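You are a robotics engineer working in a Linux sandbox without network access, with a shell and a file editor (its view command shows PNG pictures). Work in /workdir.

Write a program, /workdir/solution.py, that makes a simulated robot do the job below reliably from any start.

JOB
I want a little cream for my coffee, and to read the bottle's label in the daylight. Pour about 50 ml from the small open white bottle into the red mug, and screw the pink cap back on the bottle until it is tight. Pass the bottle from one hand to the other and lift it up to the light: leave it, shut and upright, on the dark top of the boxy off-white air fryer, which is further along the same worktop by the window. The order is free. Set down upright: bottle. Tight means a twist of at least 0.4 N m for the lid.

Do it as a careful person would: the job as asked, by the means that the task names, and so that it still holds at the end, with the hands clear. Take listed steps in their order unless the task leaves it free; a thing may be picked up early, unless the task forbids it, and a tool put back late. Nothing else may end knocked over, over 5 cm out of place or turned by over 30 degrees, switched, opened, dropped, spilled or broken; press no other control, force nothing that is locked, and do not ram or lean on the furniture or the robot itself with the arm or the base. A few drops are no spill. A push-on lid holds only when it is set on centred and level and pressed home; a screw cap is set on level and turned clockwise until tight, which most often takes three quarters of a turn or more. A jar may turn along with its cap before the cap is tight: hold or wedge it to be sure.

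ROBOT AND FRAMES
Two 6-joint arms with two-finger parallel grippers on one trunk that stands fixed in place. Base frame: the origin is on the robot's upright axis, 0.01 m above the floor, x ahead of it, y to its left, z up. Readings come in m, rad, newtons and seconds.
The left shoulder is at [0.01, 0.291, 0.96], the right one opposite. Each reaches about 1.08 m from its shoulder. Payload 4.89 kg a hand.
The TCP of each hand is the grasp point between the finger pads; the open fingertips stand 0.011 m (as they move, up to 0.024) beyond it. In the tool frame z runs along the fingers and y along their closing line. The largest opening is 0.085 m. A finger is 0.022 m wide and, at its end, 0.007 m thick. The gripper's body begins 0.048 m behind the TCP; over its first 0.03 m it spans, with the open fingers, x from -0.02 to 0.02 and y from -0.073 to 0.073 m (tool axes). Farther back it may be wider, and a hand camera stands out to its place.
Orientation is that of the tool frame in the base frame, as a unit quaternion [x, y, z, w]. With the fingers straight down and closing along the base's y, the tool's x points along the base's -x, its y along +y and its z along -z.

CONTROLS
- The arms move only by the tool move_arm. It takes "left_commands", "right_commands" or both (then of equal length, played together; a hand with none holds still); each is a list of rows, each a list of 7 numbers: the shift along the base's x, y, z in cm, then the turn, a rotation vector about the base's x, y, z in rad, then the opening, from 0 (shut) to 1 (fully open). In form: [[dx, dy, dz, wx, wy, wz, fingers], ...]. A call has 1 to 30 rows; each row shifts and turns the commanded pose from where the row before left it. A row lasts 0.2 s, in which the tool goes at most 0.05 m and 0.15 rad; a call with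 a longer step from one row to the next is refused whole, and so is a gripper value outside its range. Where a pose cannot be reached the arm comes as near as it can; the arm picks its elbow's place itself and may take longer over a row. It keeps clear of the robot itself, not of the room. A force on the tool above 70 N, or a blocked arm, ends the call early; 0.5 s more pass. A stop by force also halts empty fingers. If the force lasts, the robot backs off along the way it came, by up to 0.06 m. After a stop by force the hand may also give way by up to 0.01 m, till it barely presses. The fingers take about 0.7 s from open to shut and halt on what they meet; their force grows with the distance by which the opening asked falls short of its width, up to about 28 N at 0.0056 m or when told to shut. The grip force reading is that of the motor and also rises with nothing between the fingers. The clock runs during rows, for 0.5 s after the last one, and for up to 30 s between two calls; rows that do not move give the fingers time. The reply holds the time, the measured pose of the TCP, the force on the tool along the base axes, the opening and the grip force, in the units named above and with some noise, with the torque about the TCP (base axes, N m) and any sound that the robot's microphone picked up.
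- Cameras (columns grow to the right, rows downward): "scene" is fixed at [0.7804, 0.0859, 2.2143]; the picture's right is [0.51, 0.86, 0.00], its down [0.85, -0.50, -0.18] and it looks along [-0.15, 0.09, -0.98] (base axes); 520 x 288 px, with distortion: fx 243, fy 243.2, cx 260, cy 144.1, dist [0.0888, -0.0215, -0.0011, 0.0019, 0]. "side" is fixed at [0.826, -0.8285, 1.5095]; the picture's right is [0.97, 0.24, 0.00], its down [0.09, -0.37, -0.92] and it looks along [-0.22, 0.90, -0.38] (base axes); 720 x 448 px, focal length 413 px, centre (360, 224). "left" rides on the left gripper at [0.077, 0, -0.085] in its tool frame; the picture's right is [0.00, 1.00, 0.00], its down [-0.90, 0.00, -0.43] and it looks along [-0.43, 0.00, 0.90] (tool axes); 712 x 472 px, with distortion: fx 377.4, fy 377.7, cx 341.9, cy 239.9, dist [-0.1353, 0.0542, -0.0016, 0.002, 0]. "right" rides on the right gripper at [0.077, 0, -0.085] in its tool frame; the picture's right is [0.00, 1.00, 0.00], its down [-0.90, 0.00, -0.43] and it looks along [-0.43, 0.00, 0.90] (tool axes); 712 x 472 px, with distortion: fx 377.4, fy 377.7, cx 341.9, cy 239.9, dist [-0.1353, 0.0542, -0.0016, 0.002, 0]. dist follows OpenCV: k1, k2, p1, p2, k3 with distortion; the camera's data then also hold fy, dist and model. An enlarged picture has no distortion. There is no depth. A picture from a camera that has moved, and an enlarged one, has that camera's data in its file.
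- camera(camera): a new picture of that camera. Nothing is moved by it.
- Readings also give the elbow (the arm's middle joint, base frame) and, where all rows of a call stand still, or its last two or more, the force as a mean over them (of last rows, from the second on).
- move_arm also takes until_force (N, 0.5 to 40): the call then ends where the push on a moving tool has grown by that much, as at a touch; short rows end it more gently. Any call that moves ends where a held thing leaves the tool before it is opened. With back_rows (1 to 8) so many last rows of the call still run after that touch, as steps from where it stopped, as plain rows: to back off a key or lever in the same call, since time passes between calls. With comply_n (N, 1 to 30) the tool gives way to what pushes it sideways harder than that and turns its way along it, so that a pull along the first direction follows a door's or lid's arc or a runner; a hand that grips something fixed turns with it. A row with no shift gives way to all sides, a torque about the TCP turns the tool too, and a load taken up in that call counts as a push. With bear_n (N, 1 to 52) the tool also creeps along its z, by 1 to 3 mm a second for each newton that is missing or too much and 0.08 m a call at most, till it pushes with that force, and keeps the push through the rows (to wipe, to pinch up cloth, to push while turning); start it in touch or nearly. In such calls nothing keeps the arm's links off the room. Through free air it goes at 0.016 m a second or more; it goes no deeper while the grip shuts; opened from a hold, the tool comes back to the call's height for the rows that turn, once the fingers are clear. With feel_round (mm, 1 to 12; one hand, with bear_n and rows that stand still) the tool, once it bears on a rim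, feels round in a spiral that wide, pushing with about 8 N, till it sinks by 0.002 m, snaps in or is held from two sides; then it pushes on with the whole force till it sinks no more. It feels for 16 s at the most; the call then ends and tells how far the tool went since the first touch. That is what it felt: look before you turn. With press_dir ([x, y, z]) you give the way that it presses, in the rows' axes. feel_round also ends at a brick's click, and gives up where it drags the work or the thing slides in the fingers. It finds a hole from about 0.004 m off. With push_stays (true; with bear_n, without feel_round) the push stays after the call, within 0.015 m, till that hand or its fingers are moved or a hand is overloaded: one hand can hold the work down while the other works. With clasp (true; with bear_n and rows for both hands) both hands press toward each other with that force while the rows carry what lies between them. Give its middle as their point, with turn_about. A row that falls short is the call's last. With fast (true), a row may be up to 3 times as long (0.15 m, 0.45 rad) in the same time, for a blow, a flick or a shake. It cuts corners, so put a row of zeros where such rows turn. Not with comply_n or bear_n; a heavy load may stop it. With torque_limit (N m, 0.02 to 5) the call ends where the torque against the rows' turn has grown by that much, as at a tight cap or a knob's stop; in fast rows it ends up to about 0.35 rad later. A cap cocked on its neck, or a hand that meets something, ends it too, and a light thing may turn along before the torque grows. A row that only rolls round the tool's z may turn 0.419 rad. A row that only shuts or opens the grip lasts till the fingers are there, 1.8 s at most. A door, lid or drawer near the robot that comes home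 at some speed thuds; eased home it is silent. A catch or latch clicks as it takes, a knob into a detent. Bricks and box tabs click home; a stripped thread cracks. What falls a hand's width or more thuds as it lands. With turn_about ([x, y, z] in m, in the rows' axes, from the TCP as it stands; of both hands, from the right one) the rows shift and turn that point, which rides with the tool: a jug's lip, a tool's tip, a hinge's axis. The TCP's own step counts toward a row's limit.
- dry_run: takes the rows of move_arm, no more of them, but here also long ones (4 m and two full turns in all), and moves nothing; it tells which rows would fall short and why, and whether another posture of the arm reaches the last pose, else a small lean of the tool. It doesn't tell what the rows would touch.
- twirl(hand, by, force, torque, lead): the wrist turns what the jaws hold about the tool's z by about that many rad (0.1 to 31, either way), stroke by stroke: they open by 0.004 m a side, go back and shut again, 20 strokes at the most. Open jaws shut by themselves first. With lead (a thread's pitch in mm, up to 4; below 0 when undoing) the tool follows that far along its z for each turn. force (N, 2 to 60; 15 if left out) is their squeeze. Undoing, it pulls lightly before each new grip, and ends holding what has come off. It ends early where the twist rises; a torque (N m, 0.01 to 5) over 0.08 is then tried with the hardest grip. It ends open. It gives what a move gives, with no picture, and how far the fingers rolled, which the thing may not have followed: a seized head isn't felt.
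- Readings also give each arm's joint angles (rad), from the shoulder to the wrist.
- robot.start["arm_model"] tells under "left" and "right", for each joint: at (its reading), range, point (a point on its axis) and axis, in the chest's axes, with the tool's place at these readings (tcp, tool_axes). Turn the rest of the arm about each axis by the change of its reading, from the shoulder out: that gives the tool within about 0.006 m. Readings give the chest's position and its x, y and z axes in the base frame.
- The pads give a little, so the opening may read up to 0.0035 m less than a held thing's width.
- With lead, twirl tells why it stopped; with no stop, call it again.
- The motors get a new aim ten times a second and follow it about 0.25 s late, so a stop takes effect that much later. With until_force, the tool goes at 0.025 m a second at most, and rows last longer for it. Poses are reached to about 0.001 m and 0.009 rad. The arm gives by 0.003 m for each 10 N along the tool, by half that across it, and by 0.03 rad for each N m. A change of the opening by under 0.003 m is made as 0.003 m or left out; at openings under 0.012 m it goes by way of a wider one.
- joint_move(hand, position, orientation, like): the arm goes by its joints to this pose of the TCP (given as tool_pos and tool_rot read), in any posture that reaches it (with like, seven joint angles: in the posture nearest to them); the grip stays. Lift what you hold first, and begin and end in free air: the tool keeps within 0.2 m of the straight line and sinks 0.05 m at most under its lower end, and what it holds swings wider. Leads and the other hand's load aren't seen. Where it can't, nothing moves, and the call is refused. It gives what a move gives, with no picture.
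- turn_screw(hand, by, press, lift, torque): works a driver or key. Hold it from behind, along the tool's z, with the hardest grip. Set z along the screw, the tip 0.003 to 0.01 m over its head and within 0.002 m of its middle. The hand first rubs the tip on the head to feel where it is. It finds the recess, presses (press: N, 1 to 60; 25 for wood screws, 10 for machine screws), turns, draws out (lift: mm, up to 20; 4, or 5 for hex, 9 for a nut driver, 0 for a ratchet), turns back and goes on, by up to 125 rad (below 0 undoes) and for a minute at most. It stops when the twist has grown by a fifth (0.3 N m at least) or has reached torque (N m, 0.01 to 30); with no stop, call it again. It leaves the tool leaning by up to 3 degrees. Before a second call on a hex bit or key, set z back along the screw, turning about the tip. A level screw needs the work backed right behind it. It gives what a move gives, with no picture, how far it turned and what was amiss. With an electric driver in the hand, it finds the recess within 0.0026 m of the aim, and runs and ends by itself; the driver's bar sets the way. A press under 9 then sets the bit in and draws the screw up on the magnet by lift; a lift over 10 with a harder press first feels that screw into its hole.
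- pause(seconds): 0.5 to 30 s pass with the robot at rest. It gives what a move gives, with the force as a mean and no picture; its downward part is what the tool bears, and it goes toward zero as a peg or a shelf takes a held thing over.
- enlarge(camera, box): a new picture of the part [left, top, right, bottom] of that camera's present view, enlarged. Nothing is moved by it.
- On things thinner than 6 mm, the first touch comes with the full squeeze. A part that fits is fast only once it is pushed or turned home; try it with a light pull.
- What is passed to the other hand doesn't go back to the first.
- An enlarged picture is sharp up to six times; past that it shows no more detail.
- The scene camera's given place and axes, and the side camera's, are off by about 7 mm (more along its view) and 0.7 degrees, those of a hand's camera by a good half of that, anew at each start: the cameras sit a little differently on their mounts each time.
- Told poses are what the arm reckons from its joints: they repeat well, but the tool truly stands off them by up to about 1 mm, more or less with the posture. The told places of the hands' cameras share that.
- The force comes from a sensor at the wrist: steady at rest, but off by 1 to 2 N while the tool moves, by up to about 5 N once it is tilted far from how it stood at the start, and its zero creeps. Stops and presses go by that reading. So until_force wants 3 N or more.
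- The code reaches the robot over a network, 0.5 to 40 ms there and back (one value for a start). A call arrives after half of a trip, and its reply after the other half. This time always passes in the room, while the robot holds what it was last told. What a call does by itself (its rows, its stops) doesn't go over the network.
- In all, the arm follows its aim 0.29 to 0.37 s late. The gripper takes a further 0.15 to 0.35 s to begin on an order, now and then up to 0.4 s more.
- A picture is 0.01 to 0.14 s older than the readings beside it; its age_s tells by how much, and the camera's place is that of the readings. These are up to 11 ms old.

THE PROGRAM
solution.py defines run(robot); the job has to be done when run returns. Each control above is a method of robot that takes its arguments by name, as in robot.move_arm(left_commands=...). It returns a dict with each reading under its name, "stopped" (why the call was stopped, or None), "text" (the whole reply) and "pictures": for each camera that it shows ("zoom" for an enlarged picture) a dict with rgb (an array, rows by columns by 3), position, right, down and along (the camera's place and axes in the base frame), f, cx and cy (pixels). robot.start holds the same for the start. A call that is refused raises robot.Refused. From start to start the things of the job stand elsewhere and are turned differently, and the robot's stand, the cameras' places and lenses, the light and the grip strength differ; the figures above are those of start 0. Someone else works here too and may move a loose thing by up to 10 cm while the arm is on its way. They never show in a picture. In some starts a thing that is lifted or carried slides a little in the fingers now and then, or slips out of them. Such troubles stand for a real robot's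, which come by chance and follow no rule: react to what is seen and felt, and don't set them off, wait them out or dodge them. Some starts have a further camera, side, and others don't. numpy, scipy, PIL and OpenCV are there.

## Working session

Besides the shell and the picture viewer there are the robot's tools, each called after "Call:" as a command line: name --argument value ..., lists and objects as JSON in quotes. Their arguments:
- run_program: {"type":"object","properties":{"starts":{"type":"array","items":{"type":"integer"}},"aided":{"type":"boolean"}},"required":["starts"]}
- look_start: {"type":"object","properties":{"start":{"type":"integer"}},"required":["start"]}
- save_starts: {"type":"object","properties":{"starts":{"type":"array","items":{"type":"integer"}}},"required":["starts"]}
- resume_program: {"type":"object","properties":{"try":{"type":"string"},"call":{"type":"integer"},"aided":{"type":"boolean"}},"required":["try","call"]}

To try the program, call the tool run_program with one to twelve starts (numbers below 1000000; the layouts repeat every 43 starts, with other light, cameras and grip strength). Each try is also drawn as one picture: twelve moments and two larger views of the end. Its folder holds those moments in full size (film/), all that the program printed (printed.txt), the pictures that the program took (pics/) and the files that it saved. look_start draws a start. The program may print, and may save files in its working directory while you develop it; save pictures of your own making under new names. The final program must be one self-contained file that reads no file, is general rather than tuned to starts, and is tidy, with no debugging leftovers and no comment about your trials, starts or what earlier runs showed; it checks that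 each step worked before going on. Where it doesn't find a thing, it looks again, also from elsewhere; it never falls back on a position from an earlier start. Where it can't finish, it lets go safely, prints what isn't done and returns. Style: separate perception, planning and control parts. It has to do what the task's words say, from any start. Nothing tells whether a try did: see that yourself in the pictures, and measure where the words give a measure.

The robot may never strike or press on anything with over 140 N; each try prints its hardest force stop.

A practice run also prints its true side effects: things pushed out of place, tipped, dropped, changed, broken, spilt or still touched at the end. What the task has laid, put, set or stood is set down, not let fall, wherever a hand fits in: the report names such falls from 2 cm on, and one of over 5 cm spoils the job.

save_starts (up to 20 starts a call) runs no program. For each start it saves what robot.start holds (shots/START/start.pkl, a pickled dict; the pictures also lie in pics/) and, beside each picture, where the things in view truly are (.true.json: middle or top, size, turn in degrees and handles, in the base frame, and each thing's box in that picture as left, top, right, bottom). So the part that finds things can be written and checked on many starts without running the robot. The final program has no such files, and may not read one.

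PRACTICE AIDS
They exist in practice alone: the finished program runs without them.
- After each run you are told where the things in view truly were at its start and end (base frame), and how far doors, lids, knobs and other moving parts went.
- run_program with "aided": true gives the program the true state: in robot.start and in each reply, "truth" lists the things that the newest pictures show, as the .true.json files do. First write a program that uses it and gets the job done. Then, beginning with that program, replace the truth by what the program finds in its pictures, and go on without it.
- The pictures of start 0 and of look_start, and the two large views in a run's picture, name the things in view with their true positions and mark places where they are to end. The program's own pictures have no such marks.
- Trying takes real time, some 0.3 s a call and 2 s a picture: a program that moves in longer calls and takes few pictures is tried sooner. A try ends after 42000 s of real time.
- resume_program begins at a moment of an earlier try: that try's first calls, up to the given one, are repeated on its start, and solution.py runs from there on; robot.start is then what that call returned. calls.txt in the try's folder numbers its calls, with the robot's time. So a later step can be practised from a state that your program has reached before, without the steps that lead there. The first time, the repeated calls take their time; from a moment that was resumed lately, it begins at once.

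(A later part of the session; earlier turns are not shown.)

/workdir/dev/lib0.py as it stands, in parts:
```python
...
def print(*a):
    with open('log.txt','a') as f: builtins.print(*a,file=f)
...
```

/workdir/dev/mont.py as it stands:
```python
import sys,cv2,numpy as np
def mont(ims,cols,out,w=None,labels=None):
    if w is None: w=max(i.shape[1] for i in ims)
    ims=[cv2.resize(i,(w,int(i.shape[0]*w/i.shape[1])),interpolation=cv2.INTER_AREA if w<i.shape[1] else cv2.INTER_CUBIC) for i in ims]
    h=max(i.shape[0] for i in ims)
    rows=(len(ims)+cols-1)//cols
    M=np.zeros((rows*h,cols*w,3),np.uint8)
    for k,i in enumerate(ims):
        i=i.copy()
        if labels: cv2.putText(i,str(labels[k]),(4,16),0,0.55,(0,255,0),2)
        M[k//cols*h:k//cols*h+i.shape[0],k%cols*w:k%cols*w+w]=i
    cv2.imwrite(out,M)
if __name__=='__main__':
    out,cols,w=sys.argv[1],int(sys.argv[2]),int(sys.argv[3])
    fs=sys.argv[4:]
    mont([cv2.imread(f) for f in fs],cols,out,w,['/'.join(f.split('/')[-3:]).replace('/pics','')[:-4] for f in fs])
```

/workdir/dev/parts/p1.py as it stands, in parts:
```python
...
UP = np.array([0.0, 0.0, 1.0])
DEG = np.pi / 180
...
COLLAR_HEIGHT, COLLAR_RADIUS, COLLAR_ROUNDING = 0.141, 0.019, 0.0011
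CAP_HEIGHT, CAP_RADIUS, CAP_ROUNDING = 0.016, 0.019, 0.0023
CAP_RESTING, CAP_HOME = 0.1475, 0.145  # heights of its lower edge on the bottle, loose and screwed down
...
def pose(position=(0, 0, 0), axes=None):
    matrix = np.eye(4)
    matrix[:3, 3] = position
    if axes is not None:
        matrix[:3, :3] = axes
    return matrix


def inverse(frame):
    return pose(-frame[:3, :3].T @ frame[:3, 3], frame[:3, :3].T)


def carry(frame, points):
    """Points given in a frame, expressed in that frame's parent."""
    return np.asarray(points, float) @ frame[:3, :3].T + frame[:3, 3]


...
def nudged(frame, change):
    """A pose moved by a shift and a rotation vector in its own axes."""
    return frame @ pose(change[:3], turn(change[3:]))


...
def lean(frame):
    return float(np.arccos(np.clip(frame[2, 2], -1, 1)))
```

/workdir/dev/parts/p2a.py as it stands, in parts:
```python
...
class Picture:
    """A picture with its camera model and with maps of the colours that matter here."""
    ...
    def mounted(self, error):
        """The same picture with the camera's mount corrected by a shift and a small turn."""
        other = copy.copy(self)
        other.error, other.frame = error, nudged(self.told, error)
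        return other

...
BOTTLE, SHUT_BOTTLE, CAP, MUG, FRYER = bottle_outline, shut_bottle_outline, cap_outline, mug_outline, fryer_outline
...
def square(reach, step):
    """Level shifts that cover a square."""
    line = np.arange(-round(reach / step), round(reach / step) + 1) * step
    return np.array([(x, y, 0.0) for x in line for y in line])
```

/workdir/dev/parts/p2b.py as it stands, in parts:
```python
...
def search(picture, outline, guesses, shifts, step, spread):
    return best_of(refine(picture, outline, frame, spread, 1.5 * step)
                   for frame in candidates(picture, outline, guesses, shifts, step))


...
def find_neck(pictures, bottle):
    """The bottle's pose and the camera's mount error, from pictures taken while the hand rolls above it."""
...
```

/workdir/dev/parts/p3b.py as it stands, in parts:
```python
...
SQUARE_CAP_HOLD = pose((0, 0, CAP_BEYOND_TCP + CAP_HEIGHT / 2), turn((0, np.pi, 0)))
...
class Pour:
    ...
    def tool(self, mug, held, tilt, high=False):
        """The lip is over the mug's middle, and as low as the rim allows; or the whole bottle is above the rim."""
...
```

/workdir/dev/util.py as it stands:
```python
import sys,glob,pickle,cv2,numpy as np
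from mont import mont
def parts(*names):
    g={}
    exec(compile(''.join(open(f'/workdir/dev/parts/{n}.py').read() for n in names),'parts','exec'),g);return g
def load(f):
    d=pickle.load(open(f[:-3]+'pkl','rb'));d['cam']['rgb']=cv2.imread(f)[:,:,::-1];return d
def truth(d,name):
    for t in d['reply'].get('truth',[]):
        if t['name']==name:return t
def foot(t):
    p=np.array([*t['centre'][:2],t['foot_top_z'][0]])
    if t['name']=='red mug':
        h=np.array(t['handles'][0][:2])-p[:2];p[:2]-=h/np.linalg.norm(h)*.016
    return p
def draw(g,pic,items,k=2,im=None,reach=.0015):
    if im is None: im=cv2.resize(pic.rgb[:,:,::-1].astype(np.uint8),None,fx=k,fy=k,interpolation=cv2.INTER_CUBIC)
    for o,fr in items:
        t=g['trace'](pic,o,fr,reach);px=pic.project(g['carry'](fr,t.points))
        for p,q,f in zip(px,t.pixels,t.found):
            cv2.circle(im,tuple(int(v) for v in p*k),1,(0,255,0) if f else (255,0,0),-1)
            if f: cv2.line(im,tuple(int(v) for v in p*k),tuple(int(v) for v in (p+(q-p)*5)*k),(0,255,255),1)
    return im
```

```bash
cd /workdir; for s in 482 485 486; do echo == $s; grep -v 'STOP' runs/019_start$s/log.txt | sed -n '/>> aim/,/>> let_go/p' | grep -v 'present' | head -30 | cut -c1-150; done
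```

```text
== 482
[119|157.0] >> aim
[122|163.8]    T cream bottle [0.581, 0.001, 1.155] 0
[122|163.8]    T lid [0.579, 0.002, 1.307] 0
[122|163.8] find_held bottle -> q=0.73 [-39.6, -0.1, 12.6] z[0.962, 0.001, -0.272]
[125|166.0]    T cream bottle [0.579, 0.001, 1.153] 1
[125|166.0]    T lid [0.58, 0.001, 1.276] 0
[127|166.9]    T cream bottle [0.58, 0.001, 1.153] 1
[129|170.0]    T lid [0.581, 0.001, 1.275] 0
[131|173.1]    T lid [0.58, 0.002, 1.276] 0
[131|173.1] find_neck -> (q=0.75 [579.1, 1.7, 1075.3] z[0.008, -0.007, 1.0], [0.0016, 0.0018, -0.0032, -0.0022, -0.001, -0.0052])
[131|173.1] find_held_cap -> q=0.80 [-1.0, 0.3, 19.0] z[0.062, -0.004, -0.998]
[131|173.1] aim -> True
[131|173.1] >> screw_on
[133|177.3]    F right move_arm [580.4, 0.3, 1250.6] R [0.2, 0.0, 0.8] 0.02 0.0368 L [-2.1, 0.3, 0.3] 0.3 0.0588 roll -2.6
[134|179.0]    F right move_arm [580.3, 0.1, 1249.2] R [0.2, -0.4, 0.7] 0.02 0.0368 L [-2.2, 0.4, 0.8] 0.29 0.0588 roll -2.6
[135|180.6]    F right move_arm [580.2, -0.2, 1247.9] R [-0.1, -0.4, 0.9] 0.02 0.0368 L [-2.0, 0.5, 0.4] 0.27 0.0588 roll -2.6
[136|182.2]    F right move_arm [580.1, -0.0, 1246.5] R [-0.3, -0.3, 0.7] 0.0 0.0368 L [-2.1, 0.2, 0.4] 0.29 0.0588 roll -2.6
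[137|183.9]    F right move_arm [580.0, -0.0, 1245.1] R [-0.2, 0.4, 0.3] 0.01 0.0368 L [-1.9, 0.1, 0.4] 0.29 0.0588 roll -2.6
[138|185.6]    F right move_arm [579.9, -0.1, 1243.8] R [0.2, 0.2, 0.1] 0.0 0.0368 L [-2.2, 0.3, 0.8] 0.3 0.0588 roll -2.6
[139|188.8]    F right move_arm [579.8, 1.1, 1233.0] R [-0.2, -0.6, 1.0] 0.03 0.0368 L [-1.9, 0.6, 0.7] 0.3 0.0584 roll -2.59
[140|190.2]    F right move_arm [580.2, 0.8, 1231.4] R [-0.5, -0.7, 4.0] -0.01 0.0368 L [-1.8, 0.6, 0.6] 0.35 0.0584 roll -2.59
[140|190.2] >> tighten
[141|191.2]    F right move_arm [580.0, 0.7, 1231.2] R [0.3, 0.1, 4.1] 0.05 0.0368 L [-2.2, 0.3, 0.5] 0.28 0.0584 roll -2.32
[142|192.2]    F right move_arm [580.0, 1.2, 1230.9] R [-0.2, -0.3, 4.6] 0.05 0.0368 L [-2.5, -0.1, 0.1] 0.34 0.0584 roll -2.05
[143|193.3]    F right move_arm [580.3, 1.1, 1230.9] R [0.1, 0.3, 4.2] 0.03 0.0368 L [-2.7, -1.1, 0.8] 0.34 0.0584 roll -1.78
[144|194.3]    F right move_arm [580.8, 1.7, 1230.4] R [0.5, 1.0, 4.6] 0.04 0.0368 L [-2.2, -0.9, 0.0] 0.29 0.0584 roll -1.51
[145|195.3]    F right move_arm [580.9, 1.5, 1230.2] R [1.4, 0.3, 4.6] 0.05 0.0368 L [-3.3, -0.8, 0.0] 0.26 0.0584 roll -1.24
[146|196.3]    F right move_arm [581.4, 1.8, 1230.1] R [0.4, 0.9, 4.7] 0.05 0.0368 L [-2.7, -0.7, -0.4] 0.26 0.0584 roll -0.97
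[147|197.3]    F right move_arm [581.7, 1.6, 1229.9] R [0.5, 1.0, 5.5] 0.06 0.0368 L [-3.0, -0.6, -0.7] 0.26 0.0584 roll -0.7
[148|198.3]    F right move_arm [581.9, 1.6, 1229.9] R [0.4, -0.9, 4.6] 0.04 0.0368 L [-2.4, 0.5, -0.4] 0.25 0.0584 roll -0.44
== 485
[122|162.1] >> aim
[125|168.1]    T cream bottle [0.579, 0.003, 1.15] 1
[125|168.1]    T lid [0.578, 0.002, 1.299] 1
[125|168.1] find_held bottle -> q=0.75 [-41.6, -0.6, 10.6] z[0.965, 0.003, -0.262]
[128|170.3]    T cream bottle [0.58, 0.0, 1.152] 1
[128|170.3]    T lid [0.581, 0.0, 1.27] 1
[130|171.2]    T cream bottle [0.58, 0.001, 1.152] 1
[130|171.2]    T lid [0.581, 0.001, 1.27] 0
[132|174.3]    T lid [0.58, 0.0, 1.27] 0
[134|177.5] find_neck -> (q=0.75 [579.1, 1.0, 1074.0] z[0.009, -0.008, 1.0], [-0.0024, 0.0011, 0.0036, -0.0009, 0.0058, -0.0004])
[134|177.5] find_held_cap -> q=0.85 [-0.9, 0.1, 25.6] z[0.093, -0.0, -0.996]
[134|177.5] aim -> True
[134|177.5] >> screw_on
[136|181.6]    F right move_arm [580.0, -1.0, 1256.5] R [0.2, 0.5, 1.3] -0.01 0.0372 L [0.6, -0.9, -3.9] -0.09 0.0592 roll -2.59
[137|183.1]    F right move_arm [579.7, -1.1, 1255.2] R [0.1, 0.4, 1.6] -0.01 0.0372 L [0.4, -1.1, -3.8] -0.07 0.0592 roll -2.59
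[138|184.7]    F right move_arm [579.7, -1.0, 1253.9] R [0.0, 0.3, 1.3] -0.01 0.0372 L [0.3, -0.7, -3.5] -0.1 0.0592 roll -2.59
[139|186.3]    F right move_arm [579.5, -1.3, 1252.5] R [0.3, 1.0, 1.3] -0.01 0.0372 L [0.2, -0.7, -3.7] -0.08 0.0592 roll -2.59
[140|187.9]    F right move_arm [579.5, -0.4, 1250.8] R [-0.1, 0.1, 1.4] -0.01 0.0372 L [1.2, -0.3, -3.8] -0.17 0.0592 roll -2.59
[141|189.5]    F right move_arm [579.7, -0.3, 1249.7] R [0.3, 0.3, 1.2] 0.0 0.0372 L [1.3, -0.4, -3.6] -0.21 0.0592 roll -2.59
[142|193.1]    F right move_arm [579.8, -0.7, 1238.7] R [-0.6, -0.3, 1.8] -0.01 0.0372 L [1.0, -0.7, -3.2] -0.14 0.0592 roll -2.59
[143|194.9]    F right move_arm [579.2, -0.2, 1237.7] R [-0.5, -0.2, 2.0] -0.01 0.0372 L [1.0, -0.7, -3.4] -0.15 0.0592 roll -2.59
[144|196.2]    F right move_arm [579.0, -0.2, 1236.9] R [0.1, 0.4, 4.1] -0.01 0.0372 L [0.5, -0.6, -6.2] -0.11 0.0592 roll -2.59
[144|196.2] >> tighten
[145|197.2]    F right move_arm [579.2, 0.1, 1236.7] R [-0.5, 0.4, 4.4] 0.0 0.0372 L [0.4, -0.5, -7.6] -0.12 0.0592 roll -2.32
[146|198.3]    F right move_arm [578.9, 0.8, 1236.3] R [0.5, 0.8, 6.0] 0.01 0.0372 L [-0.3, -0.4, -8.6] -0.14 0.0592 roll -2.04
[147|199.4]    F right move_arm [579.4, 1.1, 1236.3] R [-0.4, 1.2, 6.3] 0.01 0.0372 L [0.0, -0.9, -9.5] -0.16 0.0592 roll -1.78
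[148|200.4]    F right move_arm [579.6, 1.3, 1236.2] R [0.8, 1.4, 7.2] 0.01 0.0372 L [-0.4, -1.2, -9.8] -0.15 0.0592 roll -1.5
[149|201.5]    F right move_arm [580.9, 1.5, 1236.3] R [-0.3, 0.7, 7.1] 0.02 0.0372 L [0.0, -1.7, -9.5] -0.09 0.0592 roll -1.23
[150|202.6]    F right move_arm [581.6, 1.5, 1236.5] R [-1.0, 1.2, 6.8] 0.03 0.0372 L [0.2, -1.9, -9.3] -0.12 0.0592 roll -0.97
[151|203.7]    F right move_arm [581.7, 1.1, 1236.5] R [1.4, 1.5, 7.1] 0.03 0.0372 L [-1.3, -2.3, -9.4] -0.11 0.0592 roll -0.7
== 486
[122|161.6] >> aim
[125|167.1]    T cream bottle [0.541, 0.0, 1.163] 0
[125|167.1]    T lid [0.541, 0.0, 1.313] 0
[125|167.1] find_held bottle -> q=0.71 [-38.6, 0.8, 12.8] z[0.963, -0.006, -0.271]
[128|169.3]    T cream bottle [0.54, 0.0, 1.163] 1
[128|169.3]    T lid [0.54, 0.0, 1.284] 0
[132|173.3]    T lid [0.54, -0.001, 1.284] 1
[134|176.5]    T lid [0.54, 0.0, 1.284] 1
[134|176.5] find_neck -> (q=0.75 [539.5, 1.5, 1084.7] z[-0.003, -0.011, 1.0], [-0.0013, 0.0001, 0.0066, 0.0004, 0.0005, 0.0067])
[134|176.5] find_held_cap -> q=0.83 [-0.1, 0.1, 20.8] z[-0.001, -0.004, -1.0]
[134|176.5] aim -> True
[134|176.5] >> screw_on
[136|180.8]    F right move_arm [539.6, -0.8, 1262.0] R [1.1, 0.1, 1.3] 0.02 0.0368 L [2.2, 5.2, -3.6] -0.56 0.0589 roll -2.61
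[137|182.4]    F right move_arm [539.6, -0.7, 1260.6] R [0.7, -0.1, 1.3] 0.02 0.0368 L [2.0, 5.3, -3.3] -0.54 0.0589 roll -2.61
[138|185.9]    F right move_arm [539.1, -0.7, 1249.6] R [0.7, 0.0, 1.4] 0.01 0.0368 L [2.0, 5.3, -3.5] -0.56 0.0589 roll -2.61
[139|187.4]    F right move_arm [538.9, -0.5, 1248.6] R [0.9, 0.0, 0.2] 0.01 0.0368 L [1.8, 5.1, -3.6] -0.52 0.0589 roll -2.61
[140|188.9]    F right move_arm [538.7, -0.7, 1247.5] R [0.6, -0.4, 1.4] 0.0 0.0368 L [1.7, 5.6, -3.3] -0.51 0.0589 roll -2.61
[141|190.6]    F right move_arm [539.2, -0.6, 1246.1] R [0.6, -0.2, 1.1] 0.0 0.0368 L [2.5, 6.1, -3.3] -0.57 0.0589 roll -2.61
[142|192.1]    F right move_arm [539.3, -0.4, 1245.2] R [0.9, -0.3, 1.0] -0.01 0.0368 L [1.9, 5.4, -3.3] -0.55 0.0589 roll -2.61
[143|193.8]    F right move_arm [539.2, -0.3, 1243.8] R [0.8, -0.3, 1.5] 0.02 0.0368 L [1.8, 5.2, -3.3] -0.52 0.0589 roll -2.61
[144|195.2]    F right move_arm [539.3, -0.1, 1242.5] R [0.0, -1.4, 1.2] 0.01 0.0368 L [1.5, 6.2, -3.4] -0.48 0.0589 roll -2.61
[145|196.3]    F right move_arm [539.5, -0.1, 1242.0] R [1.1, 0.0, 2.3] 0.0 0.0368 L [2.0, 4.4, -3.2] -0.52 0.0589 roll -2.61
[146|198.5] screw_on -> False
[146|198.5] >> aim
[149|200.7]    T cream bottle [0.541, -0.001, 1.162] 0
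[149|200.7]    T lid [0.542, 0.0, 1.31] 0
[149|200.7] find_held bottle -> q=0.89 [-38.5, 1.1, 10.0] z[0.967, -0.003, -0.256]
[152|202.8]    T lid [0.541, -0.001, 1.279] 0
[156|206.8]    T lid [0.541, -0.002, 1.279] 0
[158|209.9]    T lid [0.54, -0.001, 1.279] 0
```

```bash
cd /workdir; cat > dev/t_cap.py <<'EOF'
from util import *
import re
g=parts('p1','p2a','p2b','p3a','p3b');globals().update({k:v for k,v in g.items() if not k.startswith('__')})
for run in sorted(glob.glob('runs/01[79]_*')):
  out=[]
  for f in sorted(glob.glob(run+'/x*rightZ.png'))[:6]:
    d=load(f)
    if d['held'] is None: continue
    pic=Picture(d['cam']).mounted(d['error']);tool=d['tool'];t=truth(d,'lid')
    tc=carry(inverse(tool),t['centre'])*1000
    cap=tool@SQUARE_CAP_HOLD
    shifts = square(0.012, 0.001) @ tool[:3, [0, 2, 1]].T
    s = search(pic, CAP, [cap], shifts, 0.001, (0.002, 0.002, 0.002, 0, 0, 0))
    p = search(pic, CAP, [nudged(cap, (0, 0, 0, 0, tip, 0)) for tip in (-0.15, -0.05, 0.05, 0.15)],shifts, 0.001, (0.002, 0.002, 0.002, 0, 0.1, 0))
    c=lambda s:(carry(inverse(tool)@s.frame,.008*UP)*1000)
    out.append((*tc,t['tilt'],180-lean(tool)/DEG,*c(s),s.quality,*c(p),(inverse(tool)@p.frame)[0,2]/DEG,p.quality-s.quality))
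  for k in range(0,len(out),3):
    o=np.array(out[k:k+3]);m=o.mean(0)
    print(run[5:],'T',m[:3].round(1),'tilt',m[3].round(1),m[4].round(1),'S',m[5:8].round(1),o[:,5:8].std(0).round(1),m[8].round(2),'tip',o[:,12].round(1),o[:,13].round(2))
EOF
python3 dev/t_cap.py
```

```text
017_start10 T [ 0.1 -0.2 15.7] tilt 0.3 0.4 S [-0.3 -0.3 16.1] [0.1 0.1 0.1] 0.85 tip [-0.7 -1.5  4. ] [0.02 0.04 0.04]
017_start18 T [ 0.3  0.1 11.6] tilt 0.0 0.2 S [-0.4 -0.1 11.4] [0.1 0.1 0.4] 0.85 tip [-1.4 -2.2  1.6] [0.02 0.02 0.05]
017_start473 T [ 0.7 -0.  14.9] tilt 0.0 0.4 S [-0.1  0.  15.5] [0.2 0.1 1.6] 0.87 tip [-0.3 -0.1  0.7] [0. 0. 0.]
017_start474 T [ 1.7 -0.6 15.9] tilt 0.7 0.6 S [ 0.4 -0.5 15.4] [0.2 0.  0.3] 0.89 tip [-1.3 -0.5 -0.2] [ 0.   -0.02  0.06]
017_start475 T [ 0.1  0.  16.9] tilt 0.0 0.6 S [-0.2  0.4 16.3] [0. 0. 0.] 0.86 tip [-0.4  1.7  2.7] [ 0.    0.02 -0.04]
017_start478 T [ 0.7  0.1 14.6] tilt 0.3 0.5 S [-0.3  0.1 14.5] [0.2 0.2 3.5] 0.76 tip [1.5 0.6 1.3] [0.04 0.06 0.  ]
017_start478 T [ 0.5 -0.1  6.4] tilt 1.0 0.5 S [-0.2  0.   6.1] [0.1 0.  0.2] 0.76 tip [-2.3 -2.4  0.5] [0.02 0.07 0.07]
017_start480 T [ 0.4  0.  15.9] tilt 0.0 0.1 S [ 0.2 -0.3 16. ] [0.  0.1 0.4] 0.89 tip [-1.5 -0.2 -0.5] [0.02 0.   0.02]
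017_start481 T [1.1 0.1 9.3] tilt 1.0 0.5 S [ 0.4 -0.   9.9] [0.1 0.1 0.1] 0.81 tip [-2.8 -1.4 -2.4] [ 0.   -0.02  0.03]
017_start483 T [-0.1 -0.3 17. ] tilt 0.3 0.5 S [-0.5  0.4 16.9] [0.1 0.3 0.1] 0.83 tip [ 0.6 -0.3  2.8] [0.06 0.02 0.06]
019_start474 T [ 1.3 -0.2  9.6] tilt 0.0 0.4 S [ 0.  -0.6  9.3] [0.1 0.3 0.1] 0.91 tip [ 0.9 -0.9 -0.5] [0.04 0.   0.02]
019_start474 T [ 1.6 -0.   9.4] tilt 0.3 0.5 S [ 0.1 -0.6  9.1] [0.2 0.2 0. ] 0.87 tip [3.9 0.3 3. ] [0.07 0.09 0.04]
019_start476 T [ 0.8 -0.4 15.5] tilt 0.0 0.4 S [ 0.4 -0.2 15.1] [0.1 0.3 1.8] 0.91 tip [-1.7 -0.6 -0.1] [ 0.04  0.   -0.02]
019_start477 T [ 0.7 -0.3 16.6] tilt 0.3 0.6 S [-0.6 -0.5 16.7] [0.  0.1 0.4] 0.85 tip [-0.3  2.   1.2] [0.   0.02 0.02]
019_start477 T [ 0.7 -0.  16.6] tilt 0.0 0.3 S [-0.5 -0.5 16.6] [0.2 0.1 0.2] 0.86 tip [-0.8 -1.6 -1.9] [0.   0.04 0.06]
019_start478 T [ 0.4 -0.3 15.8] tilt 0.0 0.4 S [-0.3  0.  15.6] [0.1 0.1 0.1] 0.77 tip [ 2.  -0.2  1.1] [0.06 0.   0.06]
019_start482 T [ 1.2  0.2 10.1] tilt 0.0 0.3 S [ 0.4 -0.   9.6] [0.3 0.2 0.3] 0.86 tip [-0.4 -0.4  1. ] [0.   0.   0.06]
019_start484 T [ 0.2 -0.  14.2] tilt 1.0 0.6 S [-0.   0.3 13.6] [0.1 0.1 0.1] 0.85 tip [1.8 3.5 1.4] [0.07 0.02 0.02]
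019_start484 T [ 0.1 -0.1 13.9] tilt 0.0 0.3 S [-0.2  0.  13.6] [0.1 0.2 0.1] 0.85 tip [ 2.4  0.8 -0.6] [0.   0.02 0.06]
019_start485 T [ 0.4  0.1 17. ] tilt 0.0 0.3 S [ 0.2  0.2 16.7] [0.  0.1 0.1] 0.86 tip [-0.9  2.3  5.6] [0.   0.04 0.08]
019_start486 T [ 0.7  0.1 12.9] tilt 0.7 0.4 S [-0.3  0.1 13.1] [0.2 0.1 0.3] 0.84 tip [-1.7 -0.3 -0.9] [0.11 0.   0.02]
019_start486 T [ 0.9 -0.4 13.4] tilt 0.0 0.5 S [-0.2  0.  13.2] [0.1 0.1 0.3] 0.84 tip [-1.6 -0.8 -1.9] [0.02 0.02 0.  ]
019_start487 T [ 0.2  0.2 16. ] tilt 0.0 0.3 S [-0.1 -0.  15.9] [0.1 0.1 0.1] 0.83 tip [ 0.6 -1.1 -1.9] [0.03 0.02 0.06]
019_start487 T [ 0.3 -0.1 16.5] tilt 0.0 0.3 S [-0.2 -0.1 15.8] [0.  0.1 0.1] 0.85 tip [ 0.6 -0.4  1.3] [ 0.03 -0.02  0.02]
019_start488 T [ 0.3 -0.3 15.9] tilt 0.0 0.3 S [-0.4  0.3 15.9] [0.3 0.1 0.1] 0.8 tip [ 1.4 -1.8  0.3] [0.06 0.04 0.06]
019_start488 T [ 0.1 -0.3 16. ] tilt 0.0 0.3 S [-0.4  0.2 15.9] [0.3 0.1 0.3] 0.83 tip [0.6 0.6 1.9] [0.02 0.   0.02]
019_start489 T [ 0.6  0.1 16. ] tilt 0.0 0.4 S [-0.  -0.3 15.8] [0.1 0.2 0.3] 0.88 tip [1.2 1.8 1.7] [0.04 0.07 0.06]
019_start489 T [ 0.6  0.1 16.1] tilt 0.0 0.2 S [-0.  -0.2 15.8] [0.3 0.1 0. ] 0.9 tip [ 2.3 -0.1 -0. ] [-0.02  0.02  0.  ]
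```

```bash
cd /workdir; cat > dev/t_cap.py <<'EOF'
from util import *
import re
g=parts('p1','p2a','p2b','p3a','p3b');globals().update({k:v for k,v in g.items() if not k.startswith('__')})
D=[]
for run in sorted(glob.glob('runs/01[679]_*')):
  for f in sorted(glob.glob(run+'/x*rightZ.png'))[:6]:
    d=load(f)
    if d['held'] is None: continue
    D.append((Picture(d['cam']).mounted(d['error']),d['tool'],truth(d,'lid'),d))
print(D[0][2],truth(D[0][3],'cream bottle'))
E=[]
for k in range(0,len(D),3):
    b=truth(D[k][3],'cream bottle');s,e=find_neck([x[0] for x in D[k:k+3]],pose(np.array(b['centre'])-.079*UP))
    row=[]
    for pic,tool,t,d in D[k:k+3]:
        pic=pic.mounted(e)
        shifts = square(0.012, 0.001) @ tool[:3, [0, 2, 1]].T
        c = search(pic, CAP, [tool@SQUARE_CAP_HOLD], shifts, 0.001, (0.002, 0.002, 0.002, 0, 0, 0))
        err=carry(c.frame,.008*UP)-t['centre'];eb=carry(s.frame,.079*UP)-truth(d,'cream bottle')['centre']
        row.append(np.r_[err@tool[:3,:3],err,eb,carry(inverse(tool),t['centre'])]*1000)
    E.append(row)
E=np.array(E);np.set_printoptions(precision=2,suppress=True,linewidth=150)
print(E.mean(0));print(E.std(0));m=E[:,[0,2]].mean(1);print(m.mean(0),m.std(0))
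im=draw(g,pic,[(CAP,c.frame),(BOTTLE,s.frame)],k=2);cv2.imwrite('/tmp/m.png',im)
EOF
python3 dev/t_cap.py
```

```text
{'name': 'lid', 'centre': [0.54, -0.001, 1.286], 'size': [0.038, 0.038, 0.016], 'yaw': -28.0, 'tilt': 0, 'foot_top_z': [1.278, 1.294]} {'name': 'cream bottle', 'centre': [0.541, -0.001, 1.17], 'size': [0.06, 0.06, 0.158], 'yaw': -116.0, 'tilt': 0, 'foot_top_z': [1.09, 1.249]}
[[-0.48  0.05 -0.1   0.19  0.06  0.1  -0.01 -0.03  0.71  0.55 -0.07 14.65]
 [-0.45  0.1  -0.35 -0.08  0.45  0.35 -0.05 -0.03  0.71  0.57 -0.11 14.71]
 [-0.62  0.11 -0.08 -0.37  0.02  0.08 -0.05  0.    0.71  0.62 -0.09 14.09]]
[[0.48 0.52 0.39 0.65 0.53 0.39 0.48 0.53 0.45 0.59 0.59 2.92]
 [0.51 0.42 0.42 0.41 0.52 0.42 0.48 0.48 0.45 0.72 0.42 2.99]
 [0.36 0.38 0.51 0.62 0.39 0.51 0.48 0.49 0.45 0.52 0.44 2.96]]
[-0.55  0.08 -0.09 -0.09  0.04  0.09 -0.03 -0.01  0.71  0.58 -0.08 14.37] [0.24 0.2  0.4  0.34 0.42 0.4  0.47 0.48 0.45 0.42 0.22 2.83]
```

View /tmp/m.png

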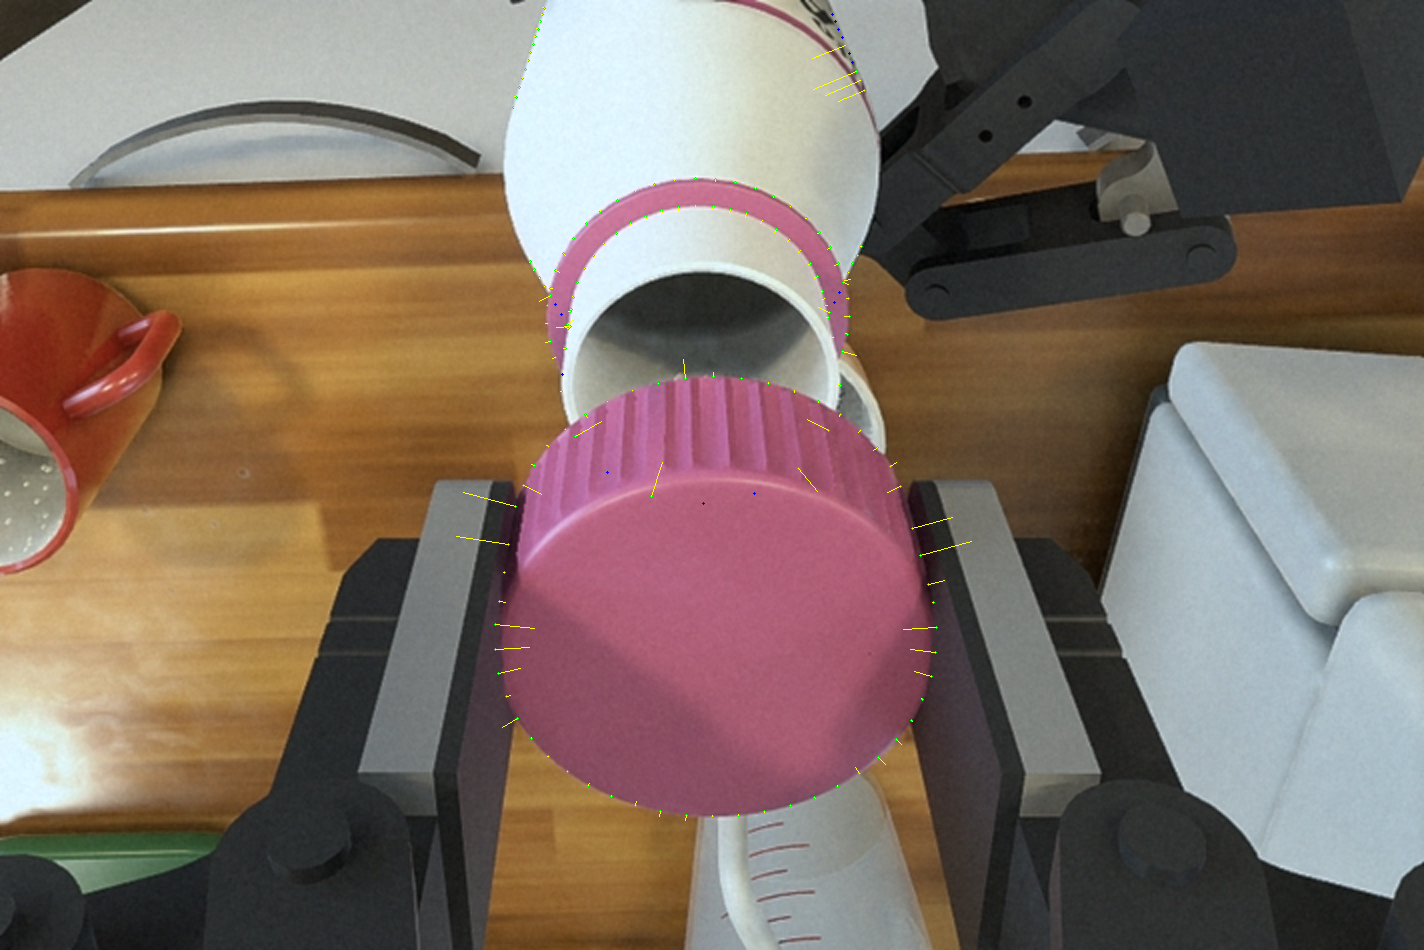

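```bash
cd /workdir; sed -i 's/CAP_HEIGHT, CAP_RADIUS, CAP_ROUNDING = 0.016, 0.019, 0.0023/CAP_HEIGHT, CAP_RADIUS, CAP_ROUNDING = 0.016, 0.0188, 0.0023/' dev/parts/p1.py; python3 dev/t_cap.py | tail -1; for s in 474 477 484 486 487 488 489; do echo == $s; grep -A2 -B3 '>> screw_on' runs/019_start$s/log.txt | grep -v 'aim ->\|>> \|^--' | sed 's/STOP right move_arm stopped in \(row [0-9]*\).*/\1/; s/ R .*//; s/, \[[^]]*\])//' | cut -d']' -f2- | paste - - - - | cut -c1-230; done
```

```text
[ 0.12  0.07 -0.93 -0.1   0.04  0.93 -0.03 -0.01  0.71  0.58 -0.08 14.37] [0.24 0.2  0.4  0.33 0.42 0.4  0.47 0.48 0.45 0.42 0.22 2.83]
== 474
 find_neck -> (q=0.74 [540.3, 0.4, 1081.5] z[-0.003, -0.0, 1.0]	 find_held_cap -> q=0.89 [0.5, 0.0, 17.2] z[-0.001, -0.004, -1.0]	 row 20	    F right move_arm [538.4, 0.0, 1245.2]
 find_neck -> (q=0.71 [539.9, -0.6, 1079.8] z[0.005, 0.003, 1.0]	 find_held_cap -> q=0.89 [0.7, -0.3, 17.0] z[-0.001, -0.004, -1.0]	 row 20	    F right move_arm [542.0, -0.0, 1244.5]
 find_neck -> (q=0.72 [540.2, -0.2, 1080.8] z[-0.006, 0.004, 1.0]	 find_held_cap -> q=0.91 [0.8, 0.2, 17.1] z[-0.001, -0.004, -1.0]	 row 20	    F right move_arm [538.3, 0.7, 1244.8]
 find_neck -> (q=0.70 [539.7, -0.0, 1081.1] z[0.007, 0.004, 1.0]	 find_held_cap -> q=0.89 [0.6, -0.2, 16.9] z[-0.001, -0.004, -1.0]	 row 11	    F right move_arm [541.3, 0.9, 1253.7]
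 find_neck -> (q=0.74 [540.5, 0.2, 1081.5] z[-0.008, -0.002, 1.0]	 find_held_cap -> q=0.92 [0.8, -0.1, 10.4] z[-0.001, -0.004, -1.0]	 row 19	    F right move_arm [539.0, -0.1, 1239.1]
== 477
 find_neck -> (q=0.76 [577.4, 1.6, 1072.5] z[0.01, -0.012, 1.0]	 find_held_cap -> q=0.81 [0.1, -0.3, 24.9] z[-0.001, 0.006, -1.0]	 row 19	    F right move_arm [578.8, -0.6, 1244.4]
 find_neck -> (q=0.74 [579.8, -0.8, 1070.9] z[0.008, 0.005, 1.0]	 find_held_cap -> q=0.89 [-0.2, 0.0, 24.7] z[-0.001, 0.006, -1.0]	 row 20	    F right move_arm [581.0, -0.5, 1242.6]
 find_neck -> (q=0.74 [579.1, 0.1, 1071.6] z[0.006, 0.002, 1.0]	 find_held_cap -> q=0.83 [-0.2, -0.0, 24.9] z[-0.001, 0.006, -1.0]	 row 11	    F right move_arm [580.5, 0.2, 1252.5]
== 484
 find_neck -> (q=0.79 [538.0, 1.3, 1087.4] z[0.015, -0.012, 1.0]	 find_held_cap -> q=0.89 [-0.3, 0.2, 21.5] z[0.0, -0.002, -1.0]	 row 19	    F right move_arm [541.0, -0.9, 1256.5]
 find_neck -> (q=0.79 [539.0, 0.7, 1086.4] z[0.003, -0.004, 1.0]	 find_held_cap -> q=0.80 [-0.2, -0.1, 21.5] z[0.0, -0.002, -1.0]	 row 20	    F right move_arm [539.8, -0.0, 1255.5]
 find_neck -> (q=0.78 [536.9, 1.9, 1086.6] z[0.019, -0.014, 1.0]	 find_held_cap -> q=0.85 [-0.1, 0.3, 21.5] z[0.0, -0.002, -1.0]	 row 18	    F right move_arm [540.4, -0.1, 1255.5]
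== 486
 find_neck -> (q=0.75 [539.5, 1.5, 1084.7] z[-0.003, -0.011, 1.0]	 find_held_cap -> q=0.83 [-0.1, 0.1, 20.8] z[-0.001, -0.004, -1.0]	 row 11	    F right move_arm [539.6, -0.8, 1262.0]
 find_neck -> (q=0.78 [539.2, 0.1, 1083.5] z[0.007, -0.004, 1.0]	 find_held_cap -> q=0.83 [-0.1, 0.1, 21.6] z[-0.001, -0.004, -1.0]	 row 12	    F right move_arm [539.8, -0.7, 1260.3]
== 487
 find_neck -> (q=0.76 [539.9, 0.9, 1088.7] z[0.001, -0.005, 1.0]	 find_held_cap -> q=0.80 [0.0, -0.1, 24.1] z[0.002, 0.0, -1.0]	 row 19	    F right move_arm [540.1, -0.1, 1259.5]
 find_neck -> (q=0.74 [539.1, -0.8, 1087.6] z[0.008, -0.001, 1.0]	 find_held_cap -> q=0.83 [-0.0, -0.1, 23.8] z[0.002, 0.0, -1.0]	 row 20	    F right move_arm [540.7, -0.9, 1258.4]
 find_neck -> (q=0.75 [539.2, 1.1, 1088.5] z[0.004, -0.003, 1.0]	 find_held_cap -> q=0.87 [-0.9, 0.0, 24.6] z[0.053, 0.0, -0.999]	 row 20	    F right move_arm [539.0, 0.5, 1259.2]
 find_neck -> (q=0.73 [539.5, -0.1, 1087.9] z[0.005, -0.002, 1.0]	 find_held_cap -> q=0.87 [-0.5, -0.1, 23.9] z[0.053, 0.0, -0.999]	 row 16	    F right move_arm [541.0, -0.3, 1260.0]
 find_neck -> (q=0.70 [539.3, 0.3, 1088.4] z[-0.003, -0.002, 1.0]	 find_held_cap -> q=0.83 [-0.1, -0.0, 23.7] z[0.053, 0.0, -0.999]	 row 19	    F right move_arm [538.3, -0.3, 1259.4]
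 find_neck -> (q=0.72 [539.5, -0.6, 1088.0] z[0.009, 0.0, 1.0]	 find_held_cap -> q=0.83 [-0.5, 0.1, 23.7] z[0.053, 0.0, -0.999]	 row 20	    F right move_arm [542.2, -0.5, 1258.4]
 find_neck -> (q=0.71 [539.9, 0.7, 1088.7] z[-0.006, 0.0, 1.0]	 find_held_cap -> q=0.87 [-0.6, -0.0, 23.8] z[0.053, 0.0, -0.999]	 row 10	    F right move_arm [538.4, -0.2, 1268.6]
 find_neck -> (q=0.73 [539.3, -0.8, 1088.4] z[0.01, 0.009, 1.0]	 find_held_cap -> q=0.88 [-0.2, -0.1, 23.9] z[0.053, 0.0, -0.999]	 row 19	    F right move_arm [541.6, 1.0, 1259.4]
== 488
 find_neck -> (q=0.83 [581.1, 0.3, 1070.6] z[-0.006, -0.005, 1.0]	 find_held_cap -> q=0.80 [-0.6, 0.1, 23.7] z[-0.002, -0.0, -1.0]	 row 20	    F right move_arm [580.2, -1.1, 1241.3]
 find_neck -> (q=0.81 [579.7, 0.0, 1070.5] z[-0.001, -0.0, 1.0]	 find_held_cap -> q=0.85 [0.1, 0.1, 24.1] z[-0.002, -0.0, -1.0]	 row 21	    F right move_arm [579.5, -0.0, 1240.8]
 find_neck -> (q=0.85 [581.6, -0.1, 1071.0] z[-0.005, 0.002, 1.0]	 find_held_cap -> q=0.81 [-1.3, 0.1, 18.3] z[0.04, -0.0, -0.999]	 row 10	    F right move_arm [581.3, 0.2, 1245.6]
== 489
 find_neck -> (q=0.78 [538.4, 1.5, 1086.8] z[0.014, -0.006, 1.0]	 find_held_cap -> q=0.92 [-0.0, 0.3, 23.6] z[-0.001, -0.004, -1.0]	 row 20	    F right move_arm [540.8, -0.4, 1258.1]
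 find_neck -> (q=0.80 [539.5, -0.6, 1085.9] z[-0.001, 0.002, 1.0]	 find_held_cap -> q=0.89 [-0.2, 0.2, 23.7] z[-0.001, -0.004, -1.0]	 row 19	    F right move_arm [539.0, -0.9, 1257.1]
 find_neck -> (q=0.80 [538.5, 1.6, 1087.7] z[0.014, -0.012, 1.0]	 find_held_cap -> q=0.91 [0.1, -0.0, 23.8] z[-0.001, -0.004, -1.0]	 row 19	    F right move_arm [541.4, -0.9, 1258.6]
 find_neck -> (q=0.58 [540.3, -0.1, 1086.2] z[0.0, -0.002, 1.0]	 find_held_cap -> q=0.89 [-0.4, -0.2, 23.8] z[-0.001, -0.004, -1.0]	 row 19	    F right move_arm [540.1, -0.0, 1257.5]
```

```bash
cd /workdir; for s in 485 474; do echo == $s; sed -n '/>> tighten/,/>> stand_on/p' runs/019_start$s/log.txt | sed 's/   F right move_arm//' | awk 'NR>12 || "'$s'"=="474"' | cut -c1-140 | head -44; done
```

```text
== 485
[156|209.4]  [583.9, -0.4, 1236.5] R [1.0, -0.1, 8.0] 0.03 0.0372 L [-0.6, 0.4, -9.4] -0.1 0.0592 roll 0.6
[157|210.4]  [583.9, -0.8, 1236.6] R [0.2, -1.7, 7.4] 0.02 0.0372 L [-0.2, 1.2, -9.6] -0.14 0.0592 roll 0.86
[158|211.5]  [583.7, -2.0, 1236.8] R [-0.5, -0.5, 6.5] 0.02 0.0372 L [0.2, 0.4, -8.2] -0.08 0.0592 roll 1.12
[158|211.5] >> grip_anew
[159|213.2]  [583.0, -1.2, 1233.8] R [-0.7, 0.1, 1.3] 0.01 0.056 L [0.6, -0.9, -3.3] -0.1 0.0592 roll 1.12
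[160|219.5]  [582.1, 0.1, 1263.0] R [0.0, 1.0, 1.3] -0.01 0.056 L [0.5, -0.5, -3.6] -0.1 0.0592 roll -2.55
[161|219.5]    T cream bottle [0.581, 0.0, 1.142] 1
[161|219.5]    T lid [0.581, 0.0, 1.219] 1
[161|219.5]    F right camera [582.1, 0.1, 1263.0] R [0.0, 1.0, 1.3] -0.01 0.056 L [0.5, -0.5, -3.6] -0.1 0.0592 roll -2.55
[161|219.5] find_held shut_bottle -> q=0.71 [-37.5, -0.3, 8.3] z[0.97, -0.006, -0.244]
[162|221.2]  [582.3, -1.1, 1237.9] R [-1.6, 0.5, 0.7] 0.0 0.056 L [0.4, -0.4, -3.6] -0.09 0.0592 roll -2.56
[163|223.5]  [582.3, -0.8, 1238.1] R [-0.9, 0.4, 0.9] -0.01 0.0372 L [0.3, -0.3, -4.0] -0.12 0.0592 roll -2.56
[164|224.6]  [582.3, -1.1, 1237.4] R [0.0, 0.1, 4.2] 0.05 0.0372 L [0.4, -0.2, -6.2] -0.15 0.0592 roll -2.28
[165|225.6]  [582.2, -1.3, 1237.3] R [-1.4, 0.0, 4.2] 0.02 0.0372 L [0.7, -0.6, -6.5] -0.16 0.0592 roll -2.02
[166|226.7]  [582.0, -1.7, 1236.8] R [-1.0, 0.7, 4.7] 0.03 0.0372 L [0.6, -0.6, -7.9] -0.16 0.0592 roll -1.75
[167|227.8]  [582.1, -1.8, 1236.0] R [-1.3, 0.9, 3.7] 0.04 0.0372 L [0.7, -0.7, -7.1] -0.16 0.0588 roll -1.48
[168|229.0]  [582.2, -1.9, 1235.8] R [-0.6, 1.1, 3.8] 0.03 0.0372 L [1.5, -0.4, -6.7] -0.21 0.0588 roll -1.21
[169|230.2]  [582.2, -1.9, 1235.6] R [-1.5, 0.9, 4.2] 0.04 0.0372 L [1.1, -0.8, -7.4] -0.15 0.0588 roll -0.94
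[170|231.5]  [581.4, -1.4, 1235.2] R [-0.7, 0.8, 5.6] 0.06 0.0372 L [1.3, -0.3, -7.9] -0.21 0.0588 roll -0.67
[171|232.5]  [581.6, -1.4, 1235.0] R [-1.0, 1.2, 5.6] 0.02 0.0372 L [1.4, -0.7, -7.5] -0.22 0.0588 roll -0.4
[172|233.6]  [581.4, -1.7, 1234.9] R [-0.7, 2.0, 5.1] 0.03 0.0372 L [0.7, -1.7, -7.8] -0.16 0.0588 roll -0.13
[173|234.7]  [581.6, -1.1, 1234.7] R [-1.1, 1.2, 5.4] 0.03 0.0372 L [1.3, -0.7, -7.8] -0.18 0.0588 roll 0.14
[174|235.8]  [581.4, -1.4, 1234.3] R [-0.8, 1.0, 5.8] 0.03 0.0372 L [0.8, -1.6, -8.1] -0.15 0.0588 roll 0.41
[175|236.8]  [581.5, -1.6, 1234.2] R [-0.2, 1.6, 4.8] 0.03 0.0372 L [0.8, -2.3, -7.6] -0.14 0.0588 roll 0.68
[176|237.9]  [581.5, -1.4, 1234.2] R [-0.4, 1.3, 4.9] 0.03 0.0372 L [0.3, -1.8, -7.5] -0.18 0.0588 roll 0.95
[177|239.0]  [581.7, -0.9, 1233.7] R [-0.6, 0.9, 6.6] 0.03 0.0372 L [0.5, -1.5, -8.9] -0.14 0.0588 roll 1.22
[178|240.0]  [581.7, -0.8, 1233.6] R [0.6, 0.6, 6.5] 0.04 0.0372 L [0.0, -1.1, -8.6] -0.15 0.0588 roll 1.49
[179|241.1]  [581.7, -0.5, 1233.7] R [0.1, 0.0, 4.9] 0.06 0.0372 L [0.4, -1.0, -8.0] -0.18 0.0588 roll 1.76
[180|242.2]  [581.8, -1.7, 1233.0] R [1.1, 0.3, 7.1] 0.47 0.0372 L [-0.5, -1.0, -9.6] -0.59 0.0584 roll 2.01
[181|243.0]  [581.9, -1.4, 1233.3] R [0.5, 0.6, 6.4] 0.52 0.0372 L [-0.7, -0.6, -8.3] -0.64 0.0584 roll 2.08
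[182|243.9]  [582.4, -1.5, 1232.9] R [0.0, 0.2, 5.5] 0.31 0.0372 L [-0.1, -1.1, -8.8] -0.41 0.0575 roll 2.15
[183|244.9]  [582.5, -1.3, 1232.9] R [-0.1, 0.7, 5.7] 0.6 0.0372 L [0.3, -1.3, -7.7] -0.71 0.0573 roll 2.22
[183|244.9] tighten -> 8.5800
[183|244.9] screw_on -> True
[183|244.9] >> let_go
[184|246.3]  [582.0, -0.9, 1230.7] R [-1.2, 0.6, 1.2] 0.0 0.0564 L [1.2, -0.8, -3.6] -0.17 0.0573 roll 2.24
[186|248.0]    T cream bottle [0.581, 0.0, 1.14] 1
[186|248.0]    T lid [0.582, -0.001, 1.215] 1
[187|251.8] find_held shut_bottle -> q=0.80 [-42.4, -0.2, 8.0] z[0.972, -0.004, -0.235]
[187|251.8] find_held bottle -> q=0.48 [-35.3, 0.5, 7.1] z[0.968, -0.016, -0.251]
[187|251.8] find_held shut_bottle -> q=0.80 [-42.4, -0.2, 8.0] z[0.972, -0.004, -0.235]
[187|251.8] >> stand_on_fryer
== 474
[247|340.6] >> tighten
[247|340.6] >> grip_anew
[248|342.0]  [538.7, -0.0, 1226.9] R [0.4, -0.1, -0.2] 0.0 0.0564 L [-0.1, 1.3, -3.5] -0.08 0.0588 roll -2.6
[249|343.0]  [537.7, -0.5, 1270.9] R [0.5, 0.2, -0.4] -0.02 0.0564 L [-0.2, 1.2, -3.5] -0.06 0.0588 roll -2.6
[250|343.0]    T cream bottle [0.54, -0.001, 1.15] 0
[250|343.0]    T lid [0.54, -0.001, 1.227] 0
[250|343.0]    F right camera [537.7, -0.5, 1270.9] R [0.5, 0.2, -0.4] -0.02 0.0564 L [-0.2, 1.2, -3.5] -0.06 0.0588 roll -2.6
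[250|343.0] find_held shut_bottle -> q=0.74 [-34.5, 0.3, 8.8] z[0.966, -0.004, -0.258]
[251|344.7]  [540.5, -0.2, 1246.0] R [0.6, 0.2, -0.6] 0.02 0.0564 L [-0.4, 1.1, -3.3] -0.03 0.0588 roll -2.61
[252|346.3]  [540.7, -0.2, 1246.1] R [0.6, 0.4, -0.4] 0.02 0.0368 L [0.0, 0.8, -3.7] -0.05 0.0588 roll -2.61
[253|347.3]  [540.6, -0.4, 1245.5] R [0.7, -0.7, 1.4] 0.05 0.0368 L [-0.4, 1.3, -6.1] -0.05 0.0588 roll -2.34
[254|348.4]  [540.6, -0.6, 1245.6] R [0.2, 0.3, 2.3] 0.05 0.0368 L [0.0, 1.4, -6.6] -0.1 0.0588 roll -2.06
[255|349.5]  [540.4, -0.7, 1245.1] R [1.3, -0.1, 3.3] 0.03 0.0368 L [-0.2, 1.0, -7.4] -0.08 0.0588 roll -1.8
[256|350.5]  [540.8, -0.5, 1244.3] R [-1.0, -0.7, 4.2] 0.04 0.0368 L [0.3, 1.8, -9.3] 0.02 0.0588 roll -1.53
[257|351.5]  [540.2, -0.8, 1244.4] R [-0.1, 0.1, 4.3] 0.03 0.0368 L [0.3, 0.9, -8.4] -0.08 0.0588 roll -1.26
[258|352.6]  [540.0, -0.4, 1244.4] R [0.0, 0.2, 4.0] 0.05 0.0368 L [0.2, 1.0, -8.0] -0.07 0.0588 roll -0.99
[259|353.6]  [540.5, -0.6, 1244.1] R [-0.3, 0.0, 3.8] 0.03 0.0368 L [0.0, 0.8, -8.4] -0.08 0.0588 roll -0.72
[260|354.6]  [540.3, -0.5, 1243.9] R [0.0, 0.0, 4.3] 0.04 0.0368 L [0.3, 1.2, -8.6] -0.08 0.0588 roll -0.45
[261|355.6]  [540.4, -0.6, 1243.8] R [-0.3, -0.8, 4.1] 0.06 0.0368 L [0.6, 1.7, -8.0] -0.11 0.0588 roll -0.18
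[262|356.6]  [540.4, -0.8, 1243.5] R [-0.1, -0.2, 3.3] 0.04 0.0368 L [0.5, 1.1, -8.0] -0.06 0.0588 roll 0.09
[263|357.7]  [540.4, -0.8, 1243.4] R [-1.2, 0.4, 3.2] 0.05 0.0368 L [1.0, 1.1, -7.8] -0.1 0.0588 roll 0.36
[264|358.7]  [540.0, -0.9, 1243.0] R [0.4, 0.4, 4.4] 0.03 0.0368 L [-0.2, 0.4, -8.6] -0.09 0.0588 roll 0.63
[265|359.7]  [540.0, -0.7, 1243.2] R [0.7, 0.8, 2.1] 0.06 0.0368 L [-0.5, 0.4, -7.6] -0.07 0.0588 roll 0.9
[266|360.8]  [539.5, -1.0, 1242.9] R [0.8, 0.5, 3.8] 0.04 0.0368 L [-0.6, -0.3, -8.1] -0.1 0.0588 roll 1.17
[267|361.9]  [540.0, -1.3, 1242.6] R [0.2, 1.0, 4.8] 0.05 0.0368 L [-0.5, -0.4, -9.8] -0.06 0.0588 roll 1.44
[268|362.9]  [540.1, -1.4, 1242.7] R [0.6, 1.4, 3.5] 0.2 0.0368 L [-1.1, 0.1, -7.5] -0.23 0.0588 roll 1.7
[269|363.7]  [540.2, -0.5, 1242.2] R [0.6, 0.1, 4.8] 0.32 0.0368 L [-0.5, 1.3, -9.2] -0.36 0.0588 roll 1.77
[270|364.5]  [540.0, -0.1, 1242.3] R [1.0, -0.6, 5.1] 0.42 0.0368 L [-0.6, 1.7, -9.0] -0.48 0.0588 roll 1.83
[271|365.4]  [540.3, -0.8, 1242.3] R [-0.3, 0.5, 4.9] 0.54 0.0368 L [0.1, 0.3, -9.3] -0.58 0.0588 roll 1.9
[272|366.2]  [539.7, -0.5, 1242.5] R [1.1, -0.2, 3.3] 0.64 0.0368 L [-1.4, 0.7, -8.4] -0.7 0.0588 roll 1.96
[272|366.2] tighten -> 4.6000
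[272|366.2] screw_on -> True
[272|366.2] >> let_go
[273|367.8]  [539.9, -0.5, 1239.5] R [0.8, 0.2, -0.7] 0.01 0.056 L [-0.1, 0.2, -4.1] -0.02 0.0588 roll 1.98
[275|369.4]    T lid [0.54, -0.001, 1.224] 0
[276|373.6] find_held shut_bottle -> q=0.85 [-37.8, 1.5, 9.9] z[0.966, -0.001, -0.259]
[276|373.6] find_held bottle -> q=0.53 [-35.6, 1.5, 9.2] z[0.965, -0.002, -0.261]
[276|373.6] find_held shut_bottle -> q=0.85 [-37.8, 1.5, 9.9] z[0.966, -0.001, -0.259]
[276|373.6] >> stand_on_fryer
```

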